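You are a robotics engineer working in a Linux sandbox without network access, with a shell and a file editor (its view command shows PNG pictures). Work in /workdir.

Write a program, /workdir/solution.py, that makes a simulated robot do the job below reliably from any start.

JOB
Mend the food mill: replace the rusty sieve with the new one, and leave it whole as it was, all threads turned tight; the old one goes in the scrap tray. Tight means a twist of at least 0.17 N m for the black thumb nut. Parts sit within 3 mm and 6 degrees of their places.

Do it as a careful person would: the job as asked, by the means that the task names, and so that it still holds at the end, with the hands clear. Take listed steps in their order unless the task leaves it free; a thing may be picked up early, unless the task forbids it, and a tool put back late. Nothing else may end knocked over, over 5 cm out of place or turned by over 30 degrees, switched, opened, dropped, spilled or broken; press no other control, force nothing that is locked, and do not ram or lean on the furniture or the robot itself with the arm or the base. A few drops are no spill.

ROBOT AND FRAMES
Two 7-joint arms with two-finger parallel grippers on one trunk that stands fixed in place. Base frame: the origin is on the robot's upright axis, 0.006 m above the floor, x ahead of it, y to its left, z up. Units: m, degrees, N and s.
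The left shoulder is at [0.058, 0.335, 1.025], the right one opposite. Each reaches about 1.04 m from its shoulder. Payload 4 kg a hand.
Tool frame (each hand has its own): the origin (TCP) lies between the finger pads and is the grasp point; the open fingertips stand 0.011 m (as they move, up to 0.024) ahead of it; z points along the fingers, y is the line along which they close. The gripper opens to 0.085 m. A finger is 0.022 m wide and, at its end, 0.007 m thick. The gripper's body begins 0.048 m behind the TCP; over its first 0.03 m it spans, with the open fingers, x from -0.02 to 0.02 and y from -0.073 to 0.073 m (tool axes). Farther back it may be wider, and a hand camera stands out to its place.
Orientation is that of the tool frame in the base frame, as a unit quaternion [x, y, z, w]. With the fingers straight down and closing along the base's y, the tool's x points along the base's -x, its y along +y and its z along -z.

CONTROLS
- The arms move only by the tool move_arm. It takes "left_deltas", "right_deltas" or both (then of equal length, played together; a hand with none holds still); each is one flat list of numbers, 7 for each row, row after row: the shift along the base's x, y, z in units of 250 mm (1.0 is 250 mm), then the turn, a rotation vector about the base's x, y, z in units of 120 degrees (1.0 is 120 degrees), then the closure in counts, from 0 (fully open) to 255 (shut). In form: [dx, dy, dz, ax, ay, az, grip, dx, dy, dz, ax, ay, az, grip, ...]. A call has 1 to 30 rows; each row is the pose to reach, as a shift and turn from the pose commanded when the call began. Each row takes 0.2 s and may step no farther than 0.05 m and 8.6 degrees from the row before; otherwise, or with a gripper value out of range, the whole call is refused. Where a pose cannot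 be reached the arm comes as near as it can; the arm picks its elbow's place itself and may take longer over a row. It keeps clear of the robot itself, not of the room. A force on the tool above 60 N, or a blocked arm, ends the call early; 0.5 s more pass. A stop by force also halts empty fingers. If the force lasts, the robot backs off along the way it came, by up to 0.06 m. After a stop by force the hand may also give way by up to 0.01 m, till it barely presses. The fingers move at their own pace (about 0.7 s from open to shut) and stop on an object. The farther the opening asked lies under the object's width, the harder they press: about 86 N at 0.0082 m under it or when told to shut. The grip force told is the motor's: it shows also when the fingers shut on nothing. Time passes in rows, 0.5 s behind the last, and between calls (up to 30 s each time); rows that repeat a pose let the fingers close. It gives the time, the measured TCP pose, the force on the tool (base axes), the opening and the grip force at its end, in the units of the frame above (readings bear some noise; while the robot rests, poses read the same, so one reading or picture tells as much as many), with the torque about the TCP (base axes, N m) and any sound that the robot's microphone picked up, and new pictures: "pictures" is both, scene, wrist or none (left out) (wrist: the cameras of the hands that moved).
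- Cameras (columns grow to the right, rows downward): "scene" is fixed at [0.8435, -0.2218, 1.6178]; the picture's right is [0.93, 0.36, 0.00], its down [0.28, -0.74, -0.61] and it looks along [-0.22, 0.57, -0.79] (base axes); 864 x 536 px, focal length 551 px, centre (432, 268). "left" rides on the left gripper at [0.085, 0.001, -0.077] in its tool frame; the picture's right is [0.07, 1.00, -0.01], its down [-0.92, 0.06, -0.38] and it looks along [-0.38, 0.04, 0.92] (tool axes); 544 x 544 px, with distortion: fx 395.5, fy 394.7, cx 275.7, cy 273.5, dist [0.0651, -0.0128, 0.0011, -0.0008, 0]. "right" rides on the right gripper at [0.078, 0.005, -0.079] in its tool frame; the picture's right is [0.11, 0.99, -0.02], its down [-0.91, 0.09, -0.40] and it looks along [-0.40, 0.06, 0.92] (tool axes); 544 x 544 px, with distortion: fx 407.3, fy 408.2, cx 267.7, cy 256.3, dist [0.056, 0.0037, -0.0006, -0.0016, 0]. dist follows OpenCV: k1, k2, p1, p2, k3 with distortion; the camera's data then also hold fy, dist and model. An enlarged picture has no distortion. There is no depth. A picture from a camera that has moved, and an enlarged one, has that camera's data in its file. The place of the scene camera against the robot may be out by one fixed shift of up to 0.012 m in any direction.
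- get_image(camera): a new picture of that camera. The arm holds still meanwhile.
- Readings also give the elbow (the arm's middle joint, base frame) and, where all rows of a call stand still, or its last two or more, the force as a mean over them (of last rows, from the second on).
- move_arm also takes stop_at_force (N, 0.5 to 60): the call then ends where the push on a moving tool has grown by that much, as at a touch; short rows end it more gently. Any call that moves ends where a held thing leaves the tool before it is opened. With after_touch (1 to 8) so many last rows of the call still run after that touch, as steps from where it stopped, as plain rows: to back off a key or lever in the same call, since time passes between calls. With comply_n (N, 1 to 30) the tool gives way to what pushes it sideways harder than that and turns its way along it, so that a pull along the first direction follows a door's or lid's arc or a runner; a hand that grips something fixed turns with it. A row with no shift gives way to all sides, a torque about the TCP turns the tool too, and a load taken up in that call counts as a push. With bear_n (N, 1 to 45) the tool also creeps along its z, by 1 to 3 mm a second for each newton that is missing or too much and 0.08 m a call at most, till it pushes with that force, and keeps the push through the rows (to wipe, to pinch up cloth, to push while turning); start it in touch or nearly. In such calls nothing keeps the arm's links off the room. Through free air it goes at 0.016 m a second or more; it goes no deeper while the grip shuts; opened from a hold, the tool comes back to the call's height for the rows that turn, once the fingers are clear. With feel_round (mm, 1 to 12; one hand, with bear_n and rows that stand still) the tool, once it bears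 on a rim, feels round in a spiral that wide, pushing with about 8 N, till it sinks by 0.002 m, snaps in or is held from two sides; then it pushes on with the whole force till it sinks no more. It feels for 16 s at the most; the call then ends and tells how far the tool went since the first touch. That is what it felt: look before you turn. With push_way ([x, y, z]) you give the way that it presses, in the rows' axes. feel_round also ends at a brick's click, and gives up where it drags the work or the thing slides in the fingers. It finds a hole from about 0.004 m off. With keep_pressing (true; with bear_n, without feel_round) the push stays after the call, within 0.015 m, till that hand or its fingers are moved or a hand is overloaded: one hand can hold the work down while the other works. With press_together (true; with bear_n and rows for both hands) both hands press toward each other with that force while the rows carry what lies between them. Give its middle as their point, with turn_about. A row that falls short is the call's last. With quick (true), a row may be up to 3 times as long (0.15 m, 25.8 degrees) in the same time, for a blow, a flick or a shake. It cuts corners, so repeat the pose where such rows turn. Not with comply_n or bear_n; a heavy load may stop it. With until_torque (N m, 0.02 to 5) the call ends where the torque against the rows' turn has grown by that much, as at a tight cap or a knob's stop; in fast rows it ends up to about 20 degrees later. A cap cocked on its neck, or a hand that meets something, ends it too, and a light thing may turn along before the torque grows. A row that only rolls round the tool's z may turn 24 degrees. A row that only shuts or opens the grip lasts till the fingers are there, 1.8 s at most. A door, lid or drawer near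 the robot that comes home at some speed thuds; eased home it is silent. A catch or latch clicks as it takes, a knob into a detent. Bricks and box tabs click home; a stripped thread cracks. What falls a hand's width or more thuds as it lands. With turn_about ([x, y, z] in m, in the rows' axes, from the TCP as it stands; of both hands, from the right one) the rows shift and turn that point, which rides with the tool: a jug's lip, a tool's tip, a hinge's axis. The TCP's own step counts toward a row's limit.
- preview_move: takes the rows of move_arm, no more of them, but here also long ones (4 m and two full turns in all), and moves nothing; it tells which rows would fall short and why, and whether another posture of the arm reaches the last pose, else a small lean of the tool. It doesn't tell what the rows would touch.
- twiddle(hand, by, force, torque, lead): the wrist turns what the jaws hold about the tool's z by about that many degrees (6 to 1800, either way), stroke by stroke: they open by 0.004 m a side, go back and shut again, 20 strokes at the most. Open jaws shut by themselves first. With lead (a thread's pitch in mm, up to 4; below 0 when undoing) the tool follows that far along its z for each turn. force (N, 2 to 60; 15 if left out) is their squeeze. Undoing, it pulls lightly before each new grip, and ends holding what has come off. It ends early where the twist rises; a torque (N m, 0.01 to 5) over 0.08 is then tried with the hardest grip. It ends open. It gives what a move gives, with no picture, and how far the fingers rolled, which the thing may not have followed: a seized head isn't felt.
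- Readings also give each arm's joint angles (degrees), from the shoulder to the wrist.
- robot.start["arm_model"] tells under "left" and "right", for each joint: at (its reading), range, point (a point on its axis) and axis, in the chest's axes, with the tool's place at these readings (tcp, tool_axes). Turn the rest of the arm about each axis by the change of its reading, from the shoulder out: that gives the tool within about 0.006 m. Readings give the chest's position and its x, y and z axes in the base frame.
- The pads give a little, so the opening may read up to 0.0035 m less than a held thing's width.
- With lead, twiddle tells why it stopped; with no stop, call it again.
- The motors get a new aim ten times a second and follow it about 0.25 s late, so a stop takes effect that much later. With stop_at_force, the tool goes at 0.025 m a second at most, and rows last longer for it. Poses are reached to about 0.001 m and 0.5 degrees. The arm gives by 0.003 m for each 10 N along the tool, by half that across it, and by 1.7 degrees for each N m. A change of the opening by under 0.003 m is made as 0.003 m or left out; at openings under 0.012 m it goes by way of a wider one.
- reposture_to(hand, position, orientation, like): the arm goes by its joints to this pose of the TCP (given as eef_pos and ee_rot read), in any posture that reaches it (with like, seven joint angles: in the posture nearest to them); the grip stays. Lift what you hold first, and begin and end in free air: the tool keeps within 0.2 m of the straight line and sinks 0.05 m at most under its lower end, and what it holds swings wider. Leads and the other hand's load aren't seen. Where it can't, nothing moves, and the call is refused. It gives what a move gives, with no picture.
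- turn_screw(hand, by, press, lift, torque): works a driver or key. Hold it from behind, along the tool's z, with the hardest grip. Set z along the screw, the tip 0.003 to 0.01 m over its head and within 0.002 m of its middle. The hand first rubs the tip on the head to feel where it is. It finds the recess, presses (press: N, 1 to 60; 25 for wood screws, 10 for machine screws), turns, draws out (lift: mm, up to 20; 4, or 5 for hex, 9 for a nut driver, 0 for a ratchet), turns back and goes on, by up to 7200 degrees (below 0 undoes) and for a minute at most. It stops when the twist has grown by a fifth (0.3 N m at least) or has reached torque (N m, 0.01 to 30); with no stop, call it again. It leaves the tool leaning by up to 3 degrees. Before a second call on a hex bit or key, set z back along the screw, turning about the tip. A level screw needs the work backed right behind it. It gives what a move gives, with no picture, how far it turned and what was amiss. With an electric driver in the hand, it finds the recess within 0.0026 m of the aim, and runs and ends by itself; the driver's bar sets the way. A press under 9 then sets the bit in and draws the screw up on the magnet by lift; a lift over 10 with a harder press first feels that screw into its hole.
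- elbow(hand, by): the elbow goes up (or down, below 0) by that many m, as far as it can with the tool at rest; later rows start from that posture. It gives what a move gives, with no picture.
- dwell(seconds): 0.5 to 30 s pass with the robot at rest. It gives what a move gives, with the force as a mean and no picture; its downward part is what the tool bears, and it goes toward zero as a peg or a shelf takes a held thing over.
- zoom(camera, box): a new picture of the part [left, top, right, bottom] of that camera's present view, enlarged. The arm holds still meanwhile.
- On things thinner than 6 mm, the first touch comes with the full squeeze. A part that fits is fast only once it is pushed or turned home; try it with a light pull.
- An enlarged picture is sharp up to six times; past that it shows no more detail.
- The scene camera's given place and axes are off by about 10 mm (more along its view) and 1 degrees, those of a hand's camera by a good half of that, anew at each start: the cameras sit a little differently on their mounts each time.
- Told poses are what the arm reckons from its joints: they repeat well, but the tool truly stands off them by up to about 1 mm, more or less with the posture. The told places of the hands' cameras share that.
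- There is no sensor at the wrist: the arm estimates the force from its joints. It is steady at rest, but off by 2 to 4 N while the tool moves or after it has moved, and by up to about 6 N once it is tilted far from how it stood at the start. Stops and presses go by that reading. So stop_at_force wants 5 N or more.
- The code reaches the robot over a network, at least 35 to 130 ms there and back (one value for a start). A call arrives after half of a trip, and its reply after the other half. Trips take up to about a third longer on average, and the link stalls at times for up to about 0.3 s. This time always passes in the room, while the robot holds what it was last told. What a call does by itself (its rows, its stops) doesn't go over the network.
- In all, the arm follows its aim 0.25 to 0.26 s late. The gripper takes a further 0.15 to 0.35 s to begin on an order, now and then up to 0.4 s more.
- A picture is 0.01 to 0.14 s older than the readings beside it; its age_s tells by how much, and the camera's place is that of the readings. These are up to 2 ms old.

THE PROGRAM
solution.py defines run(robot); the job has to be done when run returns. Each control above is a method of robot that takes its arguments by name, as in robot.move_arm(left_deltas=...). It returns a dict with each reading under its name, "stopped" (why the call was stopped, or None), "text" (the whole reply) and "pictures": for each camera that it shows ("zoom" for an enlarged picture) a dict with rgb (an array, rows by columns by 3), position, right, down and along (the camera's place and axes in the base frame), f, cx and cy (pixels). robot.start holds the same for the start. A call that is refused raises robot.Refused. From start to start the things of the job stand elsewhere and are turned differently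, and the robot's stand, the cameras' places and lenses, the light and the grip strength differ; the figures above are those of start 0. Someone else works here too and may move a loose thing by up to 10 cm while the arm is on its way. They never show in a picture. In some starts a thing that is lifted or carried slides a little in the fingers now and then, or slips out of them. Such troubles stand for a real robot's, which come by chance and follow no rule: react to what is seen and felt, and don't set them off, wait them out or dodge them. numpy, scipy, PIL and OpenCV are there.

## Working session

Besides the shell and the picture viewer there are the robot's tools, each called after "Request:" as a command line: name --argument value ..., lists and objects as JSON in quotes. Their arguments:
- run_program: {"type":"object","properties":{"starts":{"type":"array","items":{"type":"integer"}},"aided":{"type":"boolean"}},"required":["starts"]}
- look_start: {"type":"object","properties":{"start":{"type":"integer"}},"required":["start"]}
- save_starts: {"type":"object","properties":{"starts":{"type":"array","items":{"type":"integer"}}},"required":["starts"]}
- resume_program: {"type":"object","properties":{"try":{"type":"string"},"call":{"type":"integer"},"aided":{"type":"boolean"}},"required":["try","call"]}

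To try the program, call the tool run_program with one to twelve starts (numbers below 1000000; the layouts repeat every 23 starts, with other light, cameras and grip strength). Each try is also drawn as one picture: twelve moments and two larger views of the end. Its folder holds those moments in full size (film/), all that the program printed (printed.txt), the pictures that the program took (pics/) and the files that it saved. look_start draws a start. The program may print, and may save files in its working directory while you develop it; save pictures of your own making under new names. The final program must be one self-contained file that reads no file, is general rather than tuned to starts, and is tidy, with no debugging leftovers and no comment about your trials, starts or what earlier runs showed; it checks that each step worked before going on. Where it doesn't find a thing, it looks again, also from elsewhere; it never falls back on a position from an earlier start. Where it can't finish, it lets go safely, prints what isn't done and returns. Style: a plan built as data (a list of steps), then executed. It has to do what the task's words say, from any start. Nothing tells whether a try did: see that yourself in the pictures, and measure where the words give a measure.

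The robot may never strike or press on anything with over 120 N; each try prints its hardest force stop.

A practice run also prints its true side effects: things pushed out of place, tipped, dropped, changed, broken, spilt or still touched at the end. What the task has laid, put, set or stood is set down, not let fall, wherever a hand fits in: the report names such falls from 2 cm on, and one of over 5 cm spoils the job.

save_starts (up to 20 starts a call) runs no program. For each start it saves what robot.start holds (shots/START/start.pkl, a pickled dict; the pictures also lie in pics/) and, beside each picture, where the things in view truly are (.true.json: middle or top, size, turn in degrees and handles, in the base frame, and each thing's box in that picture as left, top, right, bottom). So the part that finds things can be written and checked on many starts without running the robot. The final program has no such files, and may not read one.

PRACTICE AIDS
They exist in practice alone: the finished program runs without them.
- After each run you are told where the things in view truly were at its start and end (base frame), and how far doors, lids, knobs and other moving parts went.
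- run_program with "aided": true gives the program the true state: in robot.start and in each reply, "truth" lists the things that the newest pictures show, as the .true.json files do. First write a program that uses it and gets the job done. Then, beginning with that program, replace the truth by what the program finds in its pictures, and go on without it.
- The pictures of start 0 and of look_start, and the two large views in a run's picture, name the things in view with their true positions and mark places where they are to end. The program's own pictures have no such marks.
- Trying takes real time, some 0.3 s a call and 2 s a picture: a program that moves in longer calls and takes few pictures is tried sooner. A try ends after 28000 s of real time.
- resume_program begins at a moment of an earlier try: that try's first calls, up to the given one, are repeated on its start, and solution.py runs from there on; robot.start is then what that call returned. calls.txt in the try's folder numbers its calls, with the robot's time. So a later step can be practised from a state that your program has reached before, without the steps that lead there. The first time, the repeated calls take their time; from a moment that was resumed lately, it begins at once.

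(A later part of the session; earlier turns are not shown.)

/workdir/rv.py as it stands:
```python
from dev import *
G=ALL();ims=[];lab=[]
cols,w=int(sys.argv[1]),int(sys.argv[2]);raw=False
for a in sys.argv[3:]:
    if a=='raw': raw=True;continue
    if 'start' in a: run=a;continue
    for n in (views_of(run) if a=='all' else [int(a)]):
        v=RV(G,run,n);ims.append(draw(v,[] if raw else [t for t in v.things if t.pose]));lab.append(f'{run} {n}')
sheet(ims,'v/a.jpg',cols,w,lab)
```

Request:
run_program --starts '[3,102,104,107,108,109]' --aided true

```text
start 3: the program ran to its end; ended at 318 s after 167 calls; force stops 0; side effects: fm nut1 is still touched; picture: runs/034_start3/film.png
truly, at the start (base frame, m): food mill bowl middle [0.519, 0.642, 0.775], turned -51.0 degrees; new sieve middle [0.715, 0.417, 0.74], turned -41.0 degrees; mill paddle middle [0.553, 0.6, 0.789], turned -51.0 degrees; blue mill bridge middle [0.553, 0.6, 0.808], turned -51.0 degrees; black thumb nut middle [0.476, 0.539, 0.822], turned -51.0 degrees; black thumb nut middle [0.629, 0.661, 0.823], turned -112.0 degrees; mill crank middle [0.57, 0.578, 0.834], turned -51.0 degrees; rusty sieve middle [0.553, 0.6, 0.759], turned -51.0 degrees; scrap top [0.818, 0.312, 0.733], turned -51.0 degrees; tablecloth clip middle [0.665, -0.03, 0.751], turned 50.0 degrees
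truly, at the end (base frame, m): food mill bowl middle [0.514, 0.562, 0.775], turned 48.0 degrees; new sieve middle [0.715, 0.417, 0.74], turned -41.0 degrees; mill paddle middle [0.55, 0.602, 0.789], turned 48.0 degrees; blue mill bridge middle [0.55, 0.602, 0.808], turned 48.0 degrees; black thumb nut middle [0.622, 0.536, 0.822], turned 48.0 degrees; black thumb nut middle [0.484, 0.559, 1.08], turned -63.0 degrees; mill crank middle [0.569, 0.622, 0.834], turned 48.0 degrees; rusty sieve middle [0.55, 0.602, 0.759], turned 48.0 degrees; scrap top [0.818, 0.312, 0.733], turned -51.0 degrees
Trouble: the thumb nut does not come down to the table
Trouble: the thumb nut does not come down to the table
Trouble: the thumb nut does not come down to the table
Trouble: the thumb nut does not come down to the table
Trouble: the thumb nut does not come down to the table
Trouble: the thumb nut does not come down to the table
Trouble: the thumb nut does not come down to the table
Trouble: the thumb nut does not come down to the table
Trouble: the thumb nut does not come down to the table
Trouble: the thumb nut does not come down to the table
Trouble: the thumb nut does not come down to the table
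Trouble: the thumb nut does not come down to the table
Not done: take off the first thumb nut; take off the second thumb nut; let go of the handle; lift out the crank, bridge and paddle; put the rusty sieve in the scrap tray; lay the new sieve in the bowl; put back the crank, bridge and paddle; hold the mill by its handle again; screw the second thumb nut tight; screw the first thumb nut tight; let go of the handle again; turn the mill back as it stood; stand clear

start 102: the program ran to its end; ended at 809 s after 345 calls; force stops 0; side effects: none; picture: runs/034_start102/film.png
truly, at the start (base frame, m): food mill bowl middle [0.499, 0.603, 0.762], turned -45.0 degrees; new sieve middle [0.724, 0.539, 0.725], turned -146.0 degrees; mill paddle middle [0.538, 0.563, 0.776], turned -45.0 degrees; blue mill bridge middle [0.538, 0.563, 0.797], turned -45.0 degrees; black thumb nut middle [0.465, 0.49, 0.812], turned -97.0 degrees; black thumb nut middle [0.612, 0.635, 0.813], turned -162.0 degrees; mill crank middle [0.559, 0.542, 0.824], turned -45.0 degrees; rusty sieve middle [0.538, 0.563, 0.745], turned -45.0 degrees; scrap top [0.814, 0.401, 0.717], turned -29.0 degrees
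truly, at the end (base frame, m): food mill bowl middle [0.498, 0.601, 0.762], turned -45.0 degrees; new sieve middle [0.538, 0.562, 0.745], turned 132.0 degrees; mill paddle middle [0.538, 0.562, 0.776], turned -45.0 degrees; blue mill bridge middle [0.539, 0.562, 0.797], turned -45.0 degrees; black thumb nut middle [0.465, 0.488, 0.811], turned 35.0 degrees; black thumb nut middle [0.61, 0.635, 0.811], turned 56.0 degrees; mill crank middle [0.558, 0.541, 0.824], turned -45.0 degrees; rusty sieve middle [0.812, 0.401, 0.729], turned 25.0 degrees; scrap top [0.814, 0.401, 0.717], turned -29.0 degrees
The mill is mended.

start 104: the program ran to its end; ended at 869 s after 377 calls; force stops 0; side effects: none; picture: runs/034_start104/film.png
truly, at the start (base frame, m): food mill bowl middle [0.476, 0.602, 0.768], turned -19.0 degrees; new sieve middle [0.699, 0.405, 0.732], turned 124.0 degrees; mill paddle middle [0.528, 0.584, 0.782], turned -19.0 degrees; blue mill bridge middle [0.528, 0.584, 0.802], turned -19.0 degrees; black thumb nut middle [0.495, 0.489, 0.817], turned -176.0 degrees; black thumb nut middle [0.56, 0.679, 0.816], turned -19.0 degrees; mill crank middle [0.555, 0.575, 0.828], turned -19.0 degrees; rusty sieve middle [0.528, 0.584, 0.751], turned -19.0 degrees; scrap top [0.817, 0.327, 0.725], turned -25.0 degrees; tablecloth clip middle [0.664, -0.019, 0.742], turned 49.0 degrees
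truly, at the end (base frame, m): food mill bowl middle [0.473, 0.602, 0.768], turned -18.0 degrees; new sieve middle [0.524, 0.585, 0.751], turned 70.0 degrees; mill paddle middle [0.525, 0.585, 0.782], turned -20.0 degrees; blue mill bridge middle [0.525, 0.585, 0.802], turned -18.0 degrees; black thumb nut middle [0.495, 0.49, 0.816], turned -6.0 degrees; black thumb nut middle [0.556, 0.68, 0.816], turned 82.0 degrees; mill crank middle [0.552, 0.575, 0.828], turned -20.0 degrees; rusty sieve middle [0.817, 0.327, 0.736], turned 18.0 degrees; scrap top [0.817, 0.327, 0.725], turned -25.0 degrees
Trouble: the arm was stopped: stopped in row 10 (left hand): the held thing left the tool; the commanded pose is now the measured one
The mill is mended.

start 107: the program ran to its end; ended at 225 s after 94 calls; force stops 11, the hardest at 93 N; side effects: fm bridge is still touched; fm nut1 is still touched; fm nut1 was turned back after it was tightened; fm bowl does not stay where it was left; picture: runs/034_start107/film.png
truly, at the start (base frame, m): food mill bowl middle [0.553, 0.522, 0.764], turned -69.0 degrees; new sieve middle [0.729, 0.333, 0.728], turned -150.0 degrees; mill paddle middle [0.573, 0.471, 0.778], turned -69.0 degrees; blue mill bridge middle [0.572, 0.471, 0.797], turned -69.0 degrees; black thumb nut middle [0.48, 0.436, 0.811], turned -69.0 degrees; black thumb nut middle [0.665, 0.506, 0.812], turned -129.0 degrees; mill crank middle [0.583, 0.444, 0.823], turned -69.0 degrees; rusty sieve middle [0.572, 0.471, 0.747], turned -69.0 degrees; scrap top [0.818, 0.204, 0.721], turned -48.0 degrees; tablecloth clip middle [0.62, -0.126, 0.739], turned 41.0 degrees
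truly, at the end (base frame, m): food mill bowl middle [0.417, 0.398, 0.994], turned -12.0 degrees; new sieve middle [0.729, 0.333, 0.728], turned -150.0 degrees; mill paddle middle [0.467, 0.387, 1.015], turned 73.0 degrees; blue mill bridge middle [0.465, 0.386, 1.035], turned -12.0 degrees; black thumb nut middle [0.444, 0.288, 1.041], turned -12.0 degrees; black thumb nut middle [0.481, 0.482, 1.061], turned 6.0 degrees; mill crank middle [0.468, 0.411, 1.063], turned 73.0 degrees; rusty sieve middle [0.471, 0.389, 0.985], turned -9.0 degrees; scrap top [0.818, 0.204, 0.721], turned -48.0 degrees
le: the arm was stopped: stopped in row 5 (left hand): the force on the tool passed its limit at 70 N (the readings are from after the stop); the commanded pose is now the measured one
Trouble: the arm was stopped: stopped in row 5 (left hand): the force on the tool passed its limit at 74 N (the readings are from after the stop); the commanded pose is now the measured one
Trouble: the arm was stopped: stopped in row 5 (left hand): the force on the tool passed its limit at 89 N (the readings are from after the stop); the commanded pose is now the measured one
Trouble: the arm was stopped: stopped in row 5 (left hand): the force on the tool passed its limit at 93 N (the readings are from after the stop); the commanded pose is now the measured one
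Trouble: the arm was stopped: stopped in row 5 (left hand): the force on the tool passed its limit at 74 N (the readings are from after the stop); the commanded pose is now the measured one
Trouble: the arm was stopped: stopped in row 5 (left hand): the force on the tool passed its limit at 73 N (the readings are from after the stop); the commanded pose is now the measured one
Trouble: the arm was stopped: stopped in row 5 (left hand): the force on the tool passed its limit at 74 N (the readings are from after the stop); the commanded pose is now the measured one
Trouble: the arm was stopped: stopped in row 5 (left hand): the force on the tool passed its limit at 73 N (the readings are from after the stop); the commanded pose is now the measured one
Trouble: the arm was stopped: stopped in row 5 (left hand): the force on the tool passed its limit at 74 N (the readings are from after the stop); the commanded pose is now the measured one
Trouble: the arm was stopped: stopped in row 5 (left hand): the force on the tool passed its limit at 72 N (the readings are from after the stop); the commanded pose is now the measured one
Trouble: the arm was stopped: stopped in row 5 (left hand): the force on the tool passed its limit at 90 N (the readings are from after the stop); the commanded pose is now the measured one
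Not done: take off the first thumb nut; take off the second thumb nut; let go of the handle; lift out the crank, bridge and paddle; put the rusty sieve in the scrap tray; lay the new sieve in the bowl; put back the crank, bridge and paddle; hold the mill by its handle again; screw the second thumb nut tight; screw the first thumb nut tight; let go of the handle again; turn the mill back as it stood; stand clear

start 108: the program ran to its end; ended at 859 s after 369 calls; force stops 0; side effects: none; picture: runs/034_start108/film.png
truly, at the start (base frame, m): food mill bowl middle [0.636, 0.603, 0.778], turned -67.0 degrees; new sieve middle [0.764, 0.371, 0.741], turned 19.0 degrees; mill paddle middle [0.658, 0.552, 0.792], turned -67.0 degrees; blue mill bridge middle [0.658, 0.552, 0.812], turned -67.0 degrees; black thumb nut middle [0.564, 0.511, 0.827], turned -67.0 degrees; black thumb nut middle [0.752, 0.592, 0.829], turned -74.0 degrees; mill crank middle [0.67, 0.525, 0.839], turned -67.0 degrees; rusty sieve middle [0.658, 0.552, 0.76], turned -67.0 degrees; scrap top [0.948, 0.149, 0.733], turned -41.0 degrees; tablecloth clip middle [0.71, -0.142, 0.751], turned 38.0 degrees; magazine middle [0.875, -0.413, 0.804], turned 32.0 degrees; magazine middle [0.88, -0.42, 0.814], turned 35.0 degrees; magazine middle [0.875, -0.399, 0.794], turned 51.0 degrees; magazine middle [0.876, -0.4, 0.784], turned 25.0 degrees; magazine middle [0.888, -0.412, 0.774], turned 30.0 degrees
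truly, at the end (base frame, m): food mill bowl middle [0.637, 0.601, 0.778], turned -66.0 degrees; new sieve middle [0.66, 0.55, 0.76], turned -69.0 degrees; mill paddle middle [0.66, 0.549, 0.792], turned -68.0 degrees; blue mill bridge middle [0.661, 0.55, 0.812], turned -66.0 degrees; black thumb nut middle [0.566, 0.508, 0.827], turned 106.0 degrees; black thumb nut middle [0.754, 0.591, 0.827], turned 88.0 degrees; mill crank middle [0.671, 0.522, 0.839], turned -68.0 degrees; rusty sieve middle [0.949, 0.15, 0.744], turned 7.0 degrees; scrap top [0.948, 0.149, 0.733], turned -41.0 degrees
The mill is mended.

start 109: the program ran to its end; ended at 950 s after 405 calls; force stops 0; side effects: none; picture: runs/034_start109/film.png
truly, at the start (base frame, m): food mill bowl middle [0.702, -0.395, 0.766], turned -126.0 degrees; new sieve middle [0.359, -0.778, 0.729], turned -70.0 degrees; mill paddle middle [0.668, -0.442, 0.781], turned -126.0 degrees; blue mill bridge middle [0.669, -0.442, 0.801], turned -126.0 degrees; black thumb nut middle [0.584, -0.381, 0.817], turned -126.0 degrees; black thumb nut middle [0.753, -0.503, 0.817], turned -31.0 degrees; mill crank middle [0.651, -0.466, 0.829], turned -126.0 degrees; rusty sieve middle [0.669, -0.442, 0.749], turned -126.0 degrees; scrap top [0.459, -0.569, 0.721], turned -125.0 degrees; scrap tray middle [0.459, -0.569, 0.728], turned -125.0 degrees
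truly, at the end (base frame, m): food mill bowl middle [0.7, -0.397, 0.766], turned -125.0 degrees; new sieve middle [0.666, -0.443, 0.749], turned -115.0 degrees; mill paddle middle [0.666, -0.444, 0.781], turned -128.0 degrees; blue mill bridge middle [0.666, -0.444, 0.801], turned -125.0 degrees; black thumb nut middle [0.582, -0.383, 0.816], turned 90.0 degrees; black thumb nut middle [0.752, -0.504, 0.816], turned -76.0 degrees; mill crank middle [0.648, -0.467, 0.829], turned -128.0 degrees; rusty sieve middle [0.46, -0.568, 0.733], turned -52.0 degrees; scrap top [0.459, -0.569, 0.721], turned -125.0 degrees; scrap tray middle [0.459, -0.569, 0.728], turned -125.0 degrees
The mill is mended.
```

```bash
cd /workdir && python3 sm.py 034
```

```text
034_start3 tw  h 0.7-----+ F10@65l/s4 ev 106/s4! 111/s4! 116/s4! 121/s4! 126/s4! 131/s4! 136/s4! 141/s4! 146/s4! 151/s4! 156/s4! 161/s4! low 
034_start102 tw 0.02 0.03 0.01 .42 | .01 .02 .00 0.06 .45 | h 1.5----+ 0.3---+ -0.2 -1.3 F11@68l/s4 ev  low 
034_start104 tw 0.01 0.02 .01 0.06 .47 | .03 0.02 0.03 .04 .49 | h 0.0-----+ 1.0---+ -0.1 -1.3 F10@132l/s5 ev 101/s4:thud 101/s4! 204/s9?new low 162t.51 201r.55
034_start107 tw  h 0.5+ F9@64l/s4 ev 66/s4! 68/s4! 70/s4! 72/s4! 74/s4! 76/s4! 78/s4! 80/s4! 82/s4! 84/s4! 86/s4! 88/s4! low 94t.53
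034_start108 tw 0.01 0.01 .00 .08 .14 .36 | 0.03 .09 .01 0.01 .02 .23 .33 | h 1.6----+ -0.1-----+ -1.5 -1.6 F12@64l/s4 ev  low 
034_start109 tw .01 .02 0.04 .07 .10 .00 0.01 .41 | .01 .00 0.03 .01 0.01 .01 .25 .27 .70 | h 0.8-----+ 0.3-----+ 0.1 -1.3 F8@390l/s14 ev  low 205r.48
```

```bash
cd /workdir && awk '$1>=60 && $1<=68' runs/034_start107/log.txt | cut -c1-130; echo; awk '$1>=100 && $1<=111' runs/034_start3/log.txt | cut -c1-150;echo; grep -B3 -E "twist 0.(25|27|70)" runs/034_start109/log.txt | cut -c1-100; python3 rv.py 4 320 raw 034_start107 62 65 034_start3 104
```

```text
60 165     grip 1 l p(510.9 546.9 832.3) e(-0.1 -0.6 -0.3) r0.6 F[-1, 1, 0] Tz0.02 w24.4 g44 j[-46, 44, -34, 92, 30, 53, 101]
61 170     screw 22 l p(510.4 547.7 832.9) e(-0.6 0.2 -0.4) r0.5 F[0, 3, 0] Tz0.07 w24.4 g44 j[-6, 42, 33, 94, -27, 52, -103]
62 170   view
63 171     move 3 l p(510.6 547.4 834.5) e(-0.4 -0.1 -2.3) r0.5 F[1, 1, -7] Tz0.03 w24.4 g44 j[-5, 42, 33, 94, -27, 52, -104]
64 172     move 3 l p(511.1 547.0 841.4) e(0.1 -0.5 -0.9) r0.8 F[0, -1, -9] Tz0.04 w24.4 g44 j[-5, 41, 33, 94, -26, 53, -104]
65 172   view
65 172   held thumb nut (-0.5 -0.1 23.2) [-0.004  0.007 -1.   ]
65 172   off True
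66 178     !! move_arm stopped in row 21 (right hand): the held thing left the tool; the commanded pose is now the measured one
66 178     move 22 l p(418.0 646.2 821.1) e(0.0 0.0 0.0) r0.0 F[1, -1, 4] Tz0.05 w25.2 g68 j[-43, 38, 1, 98, -7, 45, 8]
66 178 TROUBLE the arm was stopped: stopped in row 21 (right hand): the held thing left the tool; the commanded pose is now the me
67 180     move 4 l p(416.2 644.8 845.4) e(-1.8 -1.4 -5.7) r1.0 F[0, 1, -4] Tz0.06 w24.8 g44 j[-42, 36, 2, 97, -6, 48, 7]
67 180 STEP 4 take off the first thumb nut real 315
68 181     !! move_arm stops so far: 1, the hardest at 70 N | stopped in row 5 (left hand): the force on the tool passed its limit
68 181     move 5 l p(415.2 652.2 824.3) e(0.0 0.0 0.0) r0.0 F[-1, -2, 3] Tz0.06 w24.1 g42 j[-42, 38, 3, 96, -6, 46, 6]
68 181 TROUBLE the arm was stopped: stopped in row 5 (left hand): the force on the tool passed its limit at 70 N (the readings are

100 231     move 3 l p(479.8 668.6 850.0) e(0.4 0.3 0.4) r0.0 F[-1, -1, -1] Tz-0.04 w24.0 g35 j[-16, 47, 41, 84, -33, 62, -101]
101 232     move 3 l p(479.8 668.6 855.0) e(0.4 0.3 -0.1) r0.1 F[0, 1, -1] Tz-0.15 w24.0 g35 j[-16, 46, 42, 84, -33, 62, -101]
102 232   view
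102 232   held thumb nut (0.4 -0.2 22.9) [-0. -0. -1.]
102 232   off True
103 238     move 22 l p(291.5 689.5 770.9) e(-0.1 -0.2 -1.0) r0.5 F[1, 0, 0] Tz0.04 w24.0 g35 j[-49, 40, 11, 110, -13, 32, 12]
104 238   view
104 238   seen thumb nut (292.4 691.3 751.2) yaw 91.8 tilt 2.4 size 0.935 share 0.75 err(-0.7 -0.1 -0.5) true yaw -34.0 tilt 2
104 238   held thumb nut (1.9 -0.1 16.4) [-0.043  0.003 -0.999]
105 240     move 5 l p(290.9 689.3 754.9) e(-0.2 0.1 -0.5) r0.4 F[0, 0, -1] Tz0.05 w24.0 g35 j[-50, 42, 11, 108, -14, 34, 12]
106 241     !! move_arm stopped in row 3 (left hand): the force on the tool changed by as much as was asked; the commanded pose now lies on the row's 
106 241     feel 3 l p(290.9 689.2 753.2) e(0.0 0.0 0.0) r0.0 F[0, -2, 1] Tz0.05 w24.0 g35 j[-50, 43, 11, 108, -14, 33, 12]
106 241 TROUBLE the thumb nut does not come down to the table
107 243     move 4 l p(291.5 689.6 783.2) e(0.6 0.4 0.0) r0.1 F[0, 0, -1] Tz-0.23 w24.0 g35 j[-49, 39, 12, 107, -12, 38, 11]
107 243 STEP 4 take off the first thumb nut real 472
108 244     move 2 l p(291.3 689.2 764.8) e(0.2 0.0 -0.6) r0.4 F[-1, 0, 1] Tz-0.01 w24.0 g35 j[-50, 41, 11, 108, -13, 34, 12]
109 244   view
109 244   seen thumb nut (292.1 690.5 745.0) yaw 91.1 tilt 0.4 size 0.935 share 0.79 err(0.1 -0.5 -0.6) true yaw -35.0 tilt 0
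109 244   held thumb nut (2.1 -0.1 16.5) [-0.043  0.004 -0.999]
110 245     move 4 l p(291.4 689.4 755.2) e(0.5 0.4 -0.3) r0.4 F[0, -1, 0] Tz0.07 w24.0 g36 j[-50, 42, 11, 108, -13, 33, 13]
111 247     !! move_arm stopped in row 3 (left hand): the force on the tool changed by as much as was asked; the commanded pose now lies on the row's 
111 247     feel 3 l p(291.2 689.5 753.0) e(0.0 0.0 0.0) r0.0 F[0, 0, 1] Tz0.01 w24.0 g34 j[-50, 42, 11, 108, -14, 32, 13]
111 247 TROUBLE the thumb nut does not come down to the table

376 899     screw 22 r p(726.6 -356.9 832.3) e(0.0 0.0 0.0) r0.0 F[-4, 0, 1] Tz-0.03 w25.2 g54 j[0, 
377 900     screw 4 r p(726.6 -358.0 832.4) e(-0.0 -1.1 0.1) r0.4 F[-3, -2, 0] Tz0.17 w25.2 g54 j[0,
378 902     grip 1 r p(726.5 -358.0 832.4) e(-0.1 -1.1 0.1) r0.3 F[-3, -1, 0] Tz-0.08 w36.4 g0 j[0, 
378 902   twist 0.25 z -0.1
--
380 905     grip 1 r p(726.8 -356.6 832.8) e(0.2 0.4 0.5) r0.1 F[-3, 1, 1] Tz0.00 w25.5 g53 j[-3, 60
381 907     screw 7 r p(726.6 -356.8 832.9) e(-0.0 0.2 0.7) r0.7 F[-3, 0, 2] Tz0.10 w25.5 g54 j[-2, 
382 909     grip 1 r p(727.0 -357.9 832.7) e(0.4 -0.9 0.5) r0.2 F[-2, -1, 0] Tz-0.17 w36.4 g0 j[-2, 
382 909   twist 0.27 z -0.1
--
384 911     grip 1 r p(726.9 -357.6 832.8) e(0.3 -0.6 0.6) r0.2 F[-2, 0, 0] Tz0.15 w25.5 g54 j[-2, 6
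385 913     screw 7 r p(727.0 -357.8 832.8) e(0.4 -0.9 0.6) r1.2 F[-3, -1, 0] Tz0.57 w25.5 g54 j[-1,
386 914     grip 1 r p(727.0 -357.7 832.9) e(0.4 -0.8 0.7) r0.3 F[-2, 0, -1] Tz-0.13 w36.4 g0 j[-1, 
386 914   twist 0.70 z -0.2
```

```bash
cd /workdir && ls && wc -l src/*.py && cat src/h_job.py
```

```text
cal.pkl
dbg.py
dev.py
dims.py
ed.py
exp.py
exp2.py
lay.py
lib0.py
mk.sh
pics
pk.py
runs
rv.py
sheet.py
shots
show.py
sm.py
solution.py
src
src_027
src_old
start0
t1.py
t10.py
t11.py
t12.py
t13.py
t14.py
t15.py
t16.py
t17.py
t18.py
t19.py
t2.py
t20.py
t21.py
t3.py
t4.py
t5.py
t6.py
t7.py
t8.py
t9.py
tl.py
v
  222 src/a_geom.py
  118 src/b_models.py
  177 src/c_view.py
  156 src/d_find.py
   45 src/e_table.py
  168 src/f_arm.py
  369 src/g_bench.py
  424 src/h_job.py
 1679 total
# --------------------------------------------------------------------------------------- job

SWEEP = 126                       # degrees to either side in a stroke on a thumb nut
FREE_STROKES = 5                  # that a thumb nut surely makes before it comes to its seat
SEAT_TWIST = 0.27                 # the rise in N m that ends a stroke
SNUG_TWIST, TIGHT_TWIST = 0.08, 0.28      # the latter leaves a margin over the 0.17 N m asked for


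class Job(Bench):
    """The steps of the repair. Each can be begun again after it has raised Trouble."""

    def glimpse_mill(self, view):
        """Where the picture shows a blue bridge across a red handle, or None."""
        group = [part.at(upright((0.6, 0, ROUGH_TABLE)), ROUGH_SIZE) for part in (self.bowl, self.bridge)]
        pivot = centre_of(group[0])
        shifts = np.array([(x, y, 0) for x in steps_within(0.45, 0.008) for y in steps_within(1, 0.008)])
        near_red = ndimage.maximum_filter(view.colours["red"], int(0.25 * view.f / (view.camera.p - pivot)[2]))
        shifts = shifts[view.sample(near_red, view.project(pivot + shifts), 0) > 0.5]
        scores = np.array([colour_match(view, regrouped(group, pivot, vector=UP * yaw), shifts)
                           for yaw in range(0, 360, 5)])
        if scores.size and scores.max() > 0.6:
            yaw, place = np.unravel_index(scores.argmax(), scores.shape)
            return group[0].pose.moved(shifts[place], UP * 5 * yaw)
        return None

    def first_views(self):
        yield View(self.robot.get_image(camera="scene")["pictures"]["scene"])
        for arm in self.arms:
            arm.reposture(Pose(arm.shoulder + (0.42, 0, 0.08), pointing(0, 45)))
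        yield View(self.robot.get_image(camera="scene")["pictures"]["scene"])
        for arm in self.arms:
            yield arm.view()

    def find_mill(self):
        for scene in self.first_views():
            rough = self.glimpse_mill(scene)
            if rough:
                break
        else:
            raise Trouble("the mill is not to be seen")
        self.arm, self.helper = sorted(self.arms, key=lambda arm: apart(arm.shoulder, rough.p))
        heading = self.helper.outward(rough.p)
        self.rest = Pose(self.helper.shoulder + 0.33 * toward(heading), pointing(heading, 0))
        self.helper.reposture(self.rest)
        self.measure_mill(rough)
        scene.told = scene.told.moved(self.bowl.pose.p - rough.p)
        self.table = Table(self.bowl.pose.p)
        self.table.update(scene, apart(self.table.cells, self.bowl.pose.p) < 0.25)

    def measure_mill(self, rough):
        """Get the mill's pose and size, and the true seat of the camera, from four sides."""
        arm, views, pixels, keys = self.arm, [], [], ring(0.09, RIM, 8)
        group = [part.at(rough, ROUGH_SIZE) for part in (self.bowl, self.bridge)]
        stands = [lambda mill: arm.viewpoint(mill(UP * RIM), 0.38),
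                  lambda mill: arm.viewpoint(mill((0.04, 0, RIM)), 0.28, lean=40),
                  lambda mill: Pose(mill(UP * 0.19), pointing(arm.outward(mill.p) + 80, 0)),
                  lambda mill: Pose(mill(UP * 0.17), pointing(arm.outward(mill.p) - 80, 0))]
        for stand in stands:
            arm.reposture(stand(group[0].pose))
            views.append(arm.view())
            views[-1].error = views[0].error
            group = locate(views[-1], group, *((0.03, 3, 0.1) if pixels else (0.16, 40, 0.12)))
            if not group:
                raise Trouble("the mill does not show clearly")
            bowl, _ = refine(views[-1:], group, freedom(0.003, 0.01, 1, 2, 0.03))
            pixels.append(views[-1].project(bowl.outward(keys)))
            group = bowl, _ = calibrate(views, pixels, group, keys)
        group += search(views[0], [self.crank.at(bowl.pose, bowl.size)], 0.002, 180)[0]
        own = [freedom(), freedom(0.0005, 0.0002, 0, 0.3), freedom(0.001, 0.0002, 0.3, 2)]
        for spans in ((6, 3, 2), (2, 2)):
            self.assemble(group[0])
            group = refine(views, group, freedom(0.005, 0.005, 0, 2, 0.02), own, self.nuts, True, spans)
        if min(part.share for part in group) < 0.55:
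            raise Trouble("the pictures of the mill do not agree")
        arm.camera_error = views[0].error
        self.assemble(group[0])
        self.note([self.bowl, self.bridge, self.crank], group)
        self.first_yaw, self.drawn = self.bowl.pose.yaw, np.zeros(3)
        self.crank_turn = self.crank.pose.yaw - self.bowl.pose.yaw

    def assemble(self, bowl):
        """Take every part of the mill to be in its place on this bowl."""
        for part in self.mill:
            part.pose, part.size = bowl.pose, bowl.size
        for stud, nut, side in zip(self.studs, self.nuts, (1, -1)):
            stud.pose = Pose(bowl.outward(EY * side * STUD_OUT), bowl.pose.R)
            nut.pose = upright(self.seat_on(stud))
        self.old.pose, self.new.size = upright(bowl.outward(UP * SIEVE_SEAT)), bowl.size

    def survey_table(self):
        for view, point in self.sweep():
            for thing in (self.new, self.tray):
                if not thing.pose:
                    self.sight_anew(view, thing, point)
            if self.new.pose and self.tray.pose:
                return
        raise Trouble(f"the {(self.tray if self.new.pose else self.new).name} is not to be seen")

    # Holding the mill still

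    def handle_grasp(self, bowl):
        return Pose(bowl.outward(HANDLE), pointing(bowl.pose.yaw, 70))

    def spare_reach_at(self, bowl):
        """How easily one hand gets to the handle of this bowl, and the other over both nuts."""
        over_nuts = [Pose(bowl.outward((0, side * STUD_OUT, 0.15)), pointing(0, 0)) for side in (1, -1)]
        return min(self.helper.spare_reach(self.handle_grasp(bowl)), *map(self.arm.spare_reach, over_nuts))

    def turn_handle_to_robot(self):
        yaw = bearing(self.bowl.pose.p)
        spare = self.spare_reach_at(self.bowl.at(upright(self.bowl.pose.p, yaw)))
        self.slide_mill(yaw, toward(yaw) * np.clip(spare - 0.01, -0.1, 0))

    def turn_mill_back(self):
        self.slide_mill(self.first_yaw, -self.drawn)

    def slide_mill(self, yaw, shift):
        """Take the mill by its bridge, turn it on its feet to this yaw and shift it."""
        arm, bowl, bridge = self.arm, self.bowl, self.bridge
        halfway = bowl.pose.yaw + wrap(yaw - bowl.pose.yaw) / 2
        side = 90 if wrap(arm.outward(bowl.pose.p) - halfway) > -20 else -90

        def tool(rise=0.0):
            heading = bowl.pose.yaw + side
            above = UP * (fingertip(BRIDGE.width) + rise)
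            return Pose(bridge.middle - toward(heading) * 0.055 * bridge.size + above, pointing(heading, 0))

        self.open_round(bridge)
        self.inspect(bowl, lambda: tool(0.08))
        self.reach_round(bridge, tool())
        self.squeeze(bridge, HARDEST)
        start, goal = bowl.pose, upright(bowl.pose.p + shift, yaw)
        hand = start.inverse() * arm.aim
        arm.move([between(start, goal, share) * hand for share in np.linspace(0, 1, 30)], pace=0.005)
        self.note([bowl], [bowl.at(goal)])
        self.open_round(bridge)
        self.inspect(bowl, lambda: tool(0.08))
        self.drawn = self.drawn + (bowl.pose.p - start.p if apart(bowl.pose.p, goal.p) < 0.02 else shift)
        if abs(wrap(bowl.pose.yaw - yaw)) > 4:
            raise Trouble("the mill has not turned with the hand")

    def hold_handle(self):
        helper, bowl, width = self.helper, self.bowl, HANDLE_WIDTH * self.bowl.size
        self.release_handle()
        if self.spare_reach_at(bowl) < 0:
            self.turn_handle_to_robot()
        helper.grip(width + 0.025)
        for rise in (0.08, 0.035):
            self.inspect(bowl, lambda: self.arm.viewpoint(bowl.pose(UP * RIM), 0.28))
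            tool = self.helping_hand.pose = self.handle_grasp(bowl)
            helper.move([tool.moved(UP * 0.08)], [tool.moved(UP * rise)])
        if helper.feel(tool) > 0.004:
            raise Trouble("something is in the way at the mill's handle")
        helper.grip(width - FIRM)
        if not helper.pinches(width):
            raise Trouble("the fingers have missed the mill's handle")

    def release_handle(self):
        helper = self.helper
        if self.helping_hand.pose:
            helper.grip(HANDLE_WIDTH + 0.025)
            helper.move([helper.aim.moved(UP * 0.08)], [self.rest])
            self.helping_hand.pose = None

    # The thumb nuts

    def seat_on(self, stud):
        return stud.outward(UP * NUT_SEAT)

    def inspect_nut(self, nut, stud, swerve):
        """Find a nut on its stud. Returns how high it stands over its seat."""
        self.open_round(nut)
        view = self.inspect(nut, lambda: self.grasp(nut, 0, swerve, 0.03))
        seen = locate(view, [nut], 0.008, 18)
        if not seen:
            if locate(view, [stud], 0.001):
                self.mill.remove(nut)
                nut.astray = True
            raise Trouble("the thumb nut does not stand on its stud")
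        seat, ray = self.seat_on(stud), centre_of(seen[0]) - view.camera.p
        along = (seat - seen[0].pose.p)[:2] @ ray[:2] / (ray[:2] @ ray[:2])
        nut.pose = seen[0].pose.moved(along * ray)
        return nut.pose.p[2] - seat[2]

    def swerve_at(self, nut):
        return wrap(self.arm.aim.yaw - self.arm.outward(nut.pose.p))

    def wind(self, nut, angle, **options):
        """Turn the gripped nut, following its thread. False if the hand was stopped."""
        before = self.swerve_at(nut)
        free = self.arm.screw(nut.pose.p, angle, PITCH, **options)
        angle = angle if free else self.swerve_at(nut) - before
        nut.pose = nut.pose.moved(UP * PITCH * angle / 360, UP * angle)
        return free

    def regrip(self, nut, swerve, squeeze):
        self.open_round(nut)
        square = self.grasp(nut, 0, self.swerve_at(nut))
        if self.arm.aim.tilt < 179 or np.linalg.norm(square.p - self.arm.aim.p) > 0.002:
            self.arm.move([square])
        self.arm.screw(nut.pose.p, NUT.period * round((swerve - self.swerve_at(nut)) / NUT.period))
        self.squeeze(nut, squeeze)

    def take_off_nut(self, end):
        nut, stud = self.nuts[end], self.studs[end]
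        if nut in self.mill:
            self.unscrew(nut, stud)
        self.put_by([nut], 0)

    def unscrew(self, nut, stud):
        """Undo the nut stroke by stroke, and end holding it."""
        height = self.inspect_nut(nut, stud, 18 - SWEEP)
        seated = nut.pose.p[2] - max(height, 0)
        self.reach_round(nut, self.grasp(nut, 0, 18 - SWEEP))
        self.squeeze(nut, HARDEST)
        self.wind(nut, 40, pace=8)
        while nut.pose.p[2] < seated + 2 * THREAD:
            self.wind(nut, SWEEP - self.swerve_at(nut))
            if nut.pose.p[2] > seated + THREAD / 2 and self.comes_off(nut, stud):
                return
            self.regrip(nut, -SWEEP, FIRM)
        raise Trouble("the thumb nut does not come off")

    def comes_off(self, nut, stud):
        """Pull lightly at the gripped nut, and keep it if the mill is seen to stay behind."""
        arm, start, before = self.arm, self.arm.aim, self.arm.view()
        held, level = arm.pose.inverse() * nut.pose, arm.pose.p[2]
        for pull, least in ((0.0035, 0.0013), (0.009, 0.005)):
            arm.move([start.moved(UP * pull)], pace=0.004)
            if arm.pose.p[2] - level < least:
                break
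        else:
            after = arm.view()
            after.cover([nut.at(arm.pose * held)])
            around = np.vstack([ring(radius, RIM, 90) for radius in np.arange(0.012, 0.04, 0.001)])
            if has_stayed(before, after, stud.outward(around)):
                nut.pose = arm.pose * held
                self.hold([nut])
                return True
        arm.move([start], pace=0.003)
        return False

    def screw_on_nut(self, end):
        nut, stud = self.nuts[end], self.studs[end]
        if nut in self.mill:
            self.inspect_nut(nut, stud, SWEEP - 18)
            self.reach_round(nut, self.grasp(nut, 0, SWEEP - 18))
        else:
            self.set_nut_on(nut, stud)
            self.wind(nut, -2 * SWEEP)
            for _ in range(FREE_STROKES - 1):
                self.regrip(nut, SWEEP, FIRM)
                self.wind(nut, -2 * SWEEP)
        self.tighten(nut)
        self.lift(0.03)
        if self.inspect_nut(nut, stud, 0) > 0.0015:
            raise Trouble("the thumb nut sticks above its seat")

    def set_nut_on(self, nut, stud):
        self.fetch([nut], 0, 10, FIRM)
        aside = -0.012 * toward(self.arm.outward(stud.pose.p) + SWEEP)
        view = self.inspect(stud, lambda: self.holding_at(self.seat_on(stud) + aside + UP * 0.028, SWEEP))
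        if abs(lean_of(self.load[nut])) > 10:
            raise Trouble("the thumb nut has slid in the fingers")
        seen = locate(view, [stud], 0.001, behind=self.others([stud]))
        seat = self.seat_on(seen[0] if seen else stud)
        if not self.lower(self.holding_at(seat + UP * (THREAD - 0.0007), SWEEP), 0.01):
            raise Trouble("the thumb nut does not go over its stud")
        self.load, nut.pose = {}, upright(at_height(seat, nut.pose.p[2]), nut.pose.yaw)
        self.mill.append(nut)

    def tighten(self, nut):
        """Turn the nut down till its seat is felt, and on till it withstands enough twist."""
        twist = 0.0
        for _ in range(16):
            self.regrip(nut, SWEEP, HARDEST)
            if twist > SNUG_TWIST:
                self.wind(nut, -12, pace=2)
            elif not self.wind(nut, -2 * SWEEP, until_torque=SEAT_TWIST):
                self.wind(nut, -7, pace=2)
            twist = self.twist_let_go(nut)
            if twist > TIGHT_TWIST:
                return
        raise Trouble("the thumb nut does not come tight")

    def twist_let_go(self, nut):
        """Open the fingers, and give the twist that they had kept up on the nut."""
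        held = self.arm.reading("torque")[2]
        self.open_round(nut)
        return held - self.arm.reading("torque")[2]

    # The works and the sieves

    def put_by(self, things, lean):
        """Stand what is held on the table, and see where it has come to be."""
        if self.load:
            self.park()
        self.find_near(things, lean)

    def lift_out_works(self):
        if self.crank in self.mill:
            self.fetch(self.works, EASY_LEAN, STEEPEST)
            self.lift(0.04)
        self.put_by(self.works, EASY_LEAN)

    def scrap_old_sieve(self):
        def place(rise=0.0):
            return self.tray.pose(UP * (TRAY_FLOOR + rise))

        if not self.load:
            self.inspect(self.tray, lambda: self.arm.viewpoint(place(), 0.3))
        needed = self.lean_for(self.old.at(upright(place())))
        self.fetch([self.old], min(needed, STEEPEST_IN_BOWL), STEEPEST)

        def tool(rise=0.0):
            """Where the tray is far, the sieve is tipped and set down on its near edge."""
            tilt = max(0, self.lean_for(self.old.at(upright(place())), 0) - lean_of(self.load[self.old]))
            middle = place(rise + 0.052 * np.sin(np.radians(tilt)))
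            tipped = Pose(middle, turn(toward(self.arm.outward(middle) - 90) * tilt))
            return tipped * self.holding_at(middle).moved(-middle)

        self.inspect(self.tray, lambda: tool(0.06).moved(-0.03 * toward(self.arm.outward(place()))))
        self.lower(tool())
        self.let_go()
        self.old.pose = upright(place())
        self.inspect(self.old, lambda: self.arm.viewpoint(place(), 0.3))
        self.inspect(self.tray, lambda: self.arm.aim)
        if apart(self.old.pose.p, place()) > 0.03 or self.old.pose.tilt > 8:
            raise Trouble("the rusty sieve does not lie in the scrap tray")

    def fit_new_sieve(self):
        def tool(rise=0.0):
            return self.holding_at(self.bowl.outward(UP * SIEVE_SEAT) + UP * rise)

        self.fetch([self.new], EASY_LEAN, STEEPEST_IN_BOWL + 2)
        self.inspect(self.bowl, lambda: tool(0.1))
        if not self.lower(tool(), 0.012):
            raise Trouble("the new sieve does not go down to its seat")
        self.let_go()
        self.inspect(self.new, lambda: self.arm.viewpoint(self.bowl.pose.p, 0.24))
        if apart(self.new.pose.p, self.bowl.pose.p) > 0.004 or self.new.pose.tilt > 5:
            raise Trouble("the new sieve does not lie in its seat")
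        self.mill.append(self.new)

    def put_back_works(self):
        def tool(rise=0.0):
            held = self.load[self.bridge]
            return self.bowl.pose.moved(UP * rise) * held.inverse()

        self.fetch(self.works, EASY_LEAN, STEEPEST)
        self.inspect(self.bowl, lambda: tool(0.075).moved(self.bowl.pose.R[:, 0] * 0.025))
        if not self.lower(tool(), 0.028):
            raise Trouble("the bridge does not go down over the studs")
        yaw = self.bowl.pose.yaw + self.crank_turn
        if abs(wrap(yaw - self.crank.pose.yaw)) > 1.5:
            self.arm.screw(self.crank.middle, np.clip(wrap(yaw - self.crank.pose.yaw), -60, 60), pace=3)
        self.bridge.pose, self.crank.pose = self.bowl.pose, upright(self.bowl.pose.p, yaw)
        self.mill += self.works
        self.let_go()

    def recover(self):
        """After a trouble, keep what is still held, let go of all else, and back off."""
        if not self.table:
            return
        if self.load and not self.pinches(self.held):
            self.lose_load()
        if not self.load:
            self.arm.grip(max(self.arm.asked, min(self.arm.opening + 0.011, 0.045)))
        self.arm.move([self.arm.aim.moved(UP * 0.03)], pace=0.012)

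    def empty_hand(self):
        if self.load:
            self.park()

    def stand_clear(self):
        if self.table:
            self.lift(0.03)
            self.overlook(self.bowl.pose.p)


PLAN = [
    ("find the mill", Job.find_mill),
    ("turn the mill's handle to the robot", Job.turn_handle_to_robot),
    ("find the new sieve and the scrap tray", Job.survey_table),
    ("hold the mill by its handle", Job.hold_handle),
    ("take off the first thumb nut", Job.take_off_nut, 0),
    ("take off the second thumb nut", Job.take_off_nut, 1),
    ("let go of the handle", Job.release_handle),
    ("lift out the crank, bridge and paddle", Job.lift_out_works),
    ("put the rusty sieve in the scrap tray", Job.scrap_old_sieve),
    ("lay the new sieve in the bowl", Job.fit_new_sieve),
    ("put back the crank, bridge and paddle", Job.put_back_works),
    ("hold the mill by its handle again", Job.hold_handle),
    ("screw the second thumb nut tight", Job.screw_on_nut, 1),
    ("screw the first thumb nut tight", Job.screw_on_nut, 0),
    ("let go of the handle again", Job.release_handle),
    ("turn the mill back as it stood", Job.turn_mill_back),
    ("stand clear", Job.stand_clear),
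]
WIND_UP = [Job.empty_hand, Job.release_handle, Job.stand_clear]


def attempt(job, step, details=()):
    """Do a step, beginning it again after each trouble. False if it does not work out."""
    for _ in range(6):
        try:
            step(job, *details)
            return True
        except (Trouble, job.robot.Refused) as trouble:
            print(f"Trouble: {trouble}")
            with contextlib.suppress(Trouble, job.robot.Refused):
                job.recover()
    return False


def run(robot):
    job = Job(robot)
    for index, (_, step, *details) in enumerate(PLAN):
        if not attempt(job, step, details):
            for last_step in WIND_UP:
                attempt(job, last_step)
            print("Not done:", "; ".join(title for title, *_ in PLAN[index:]))
            return
    print("The mill is mended.")
```

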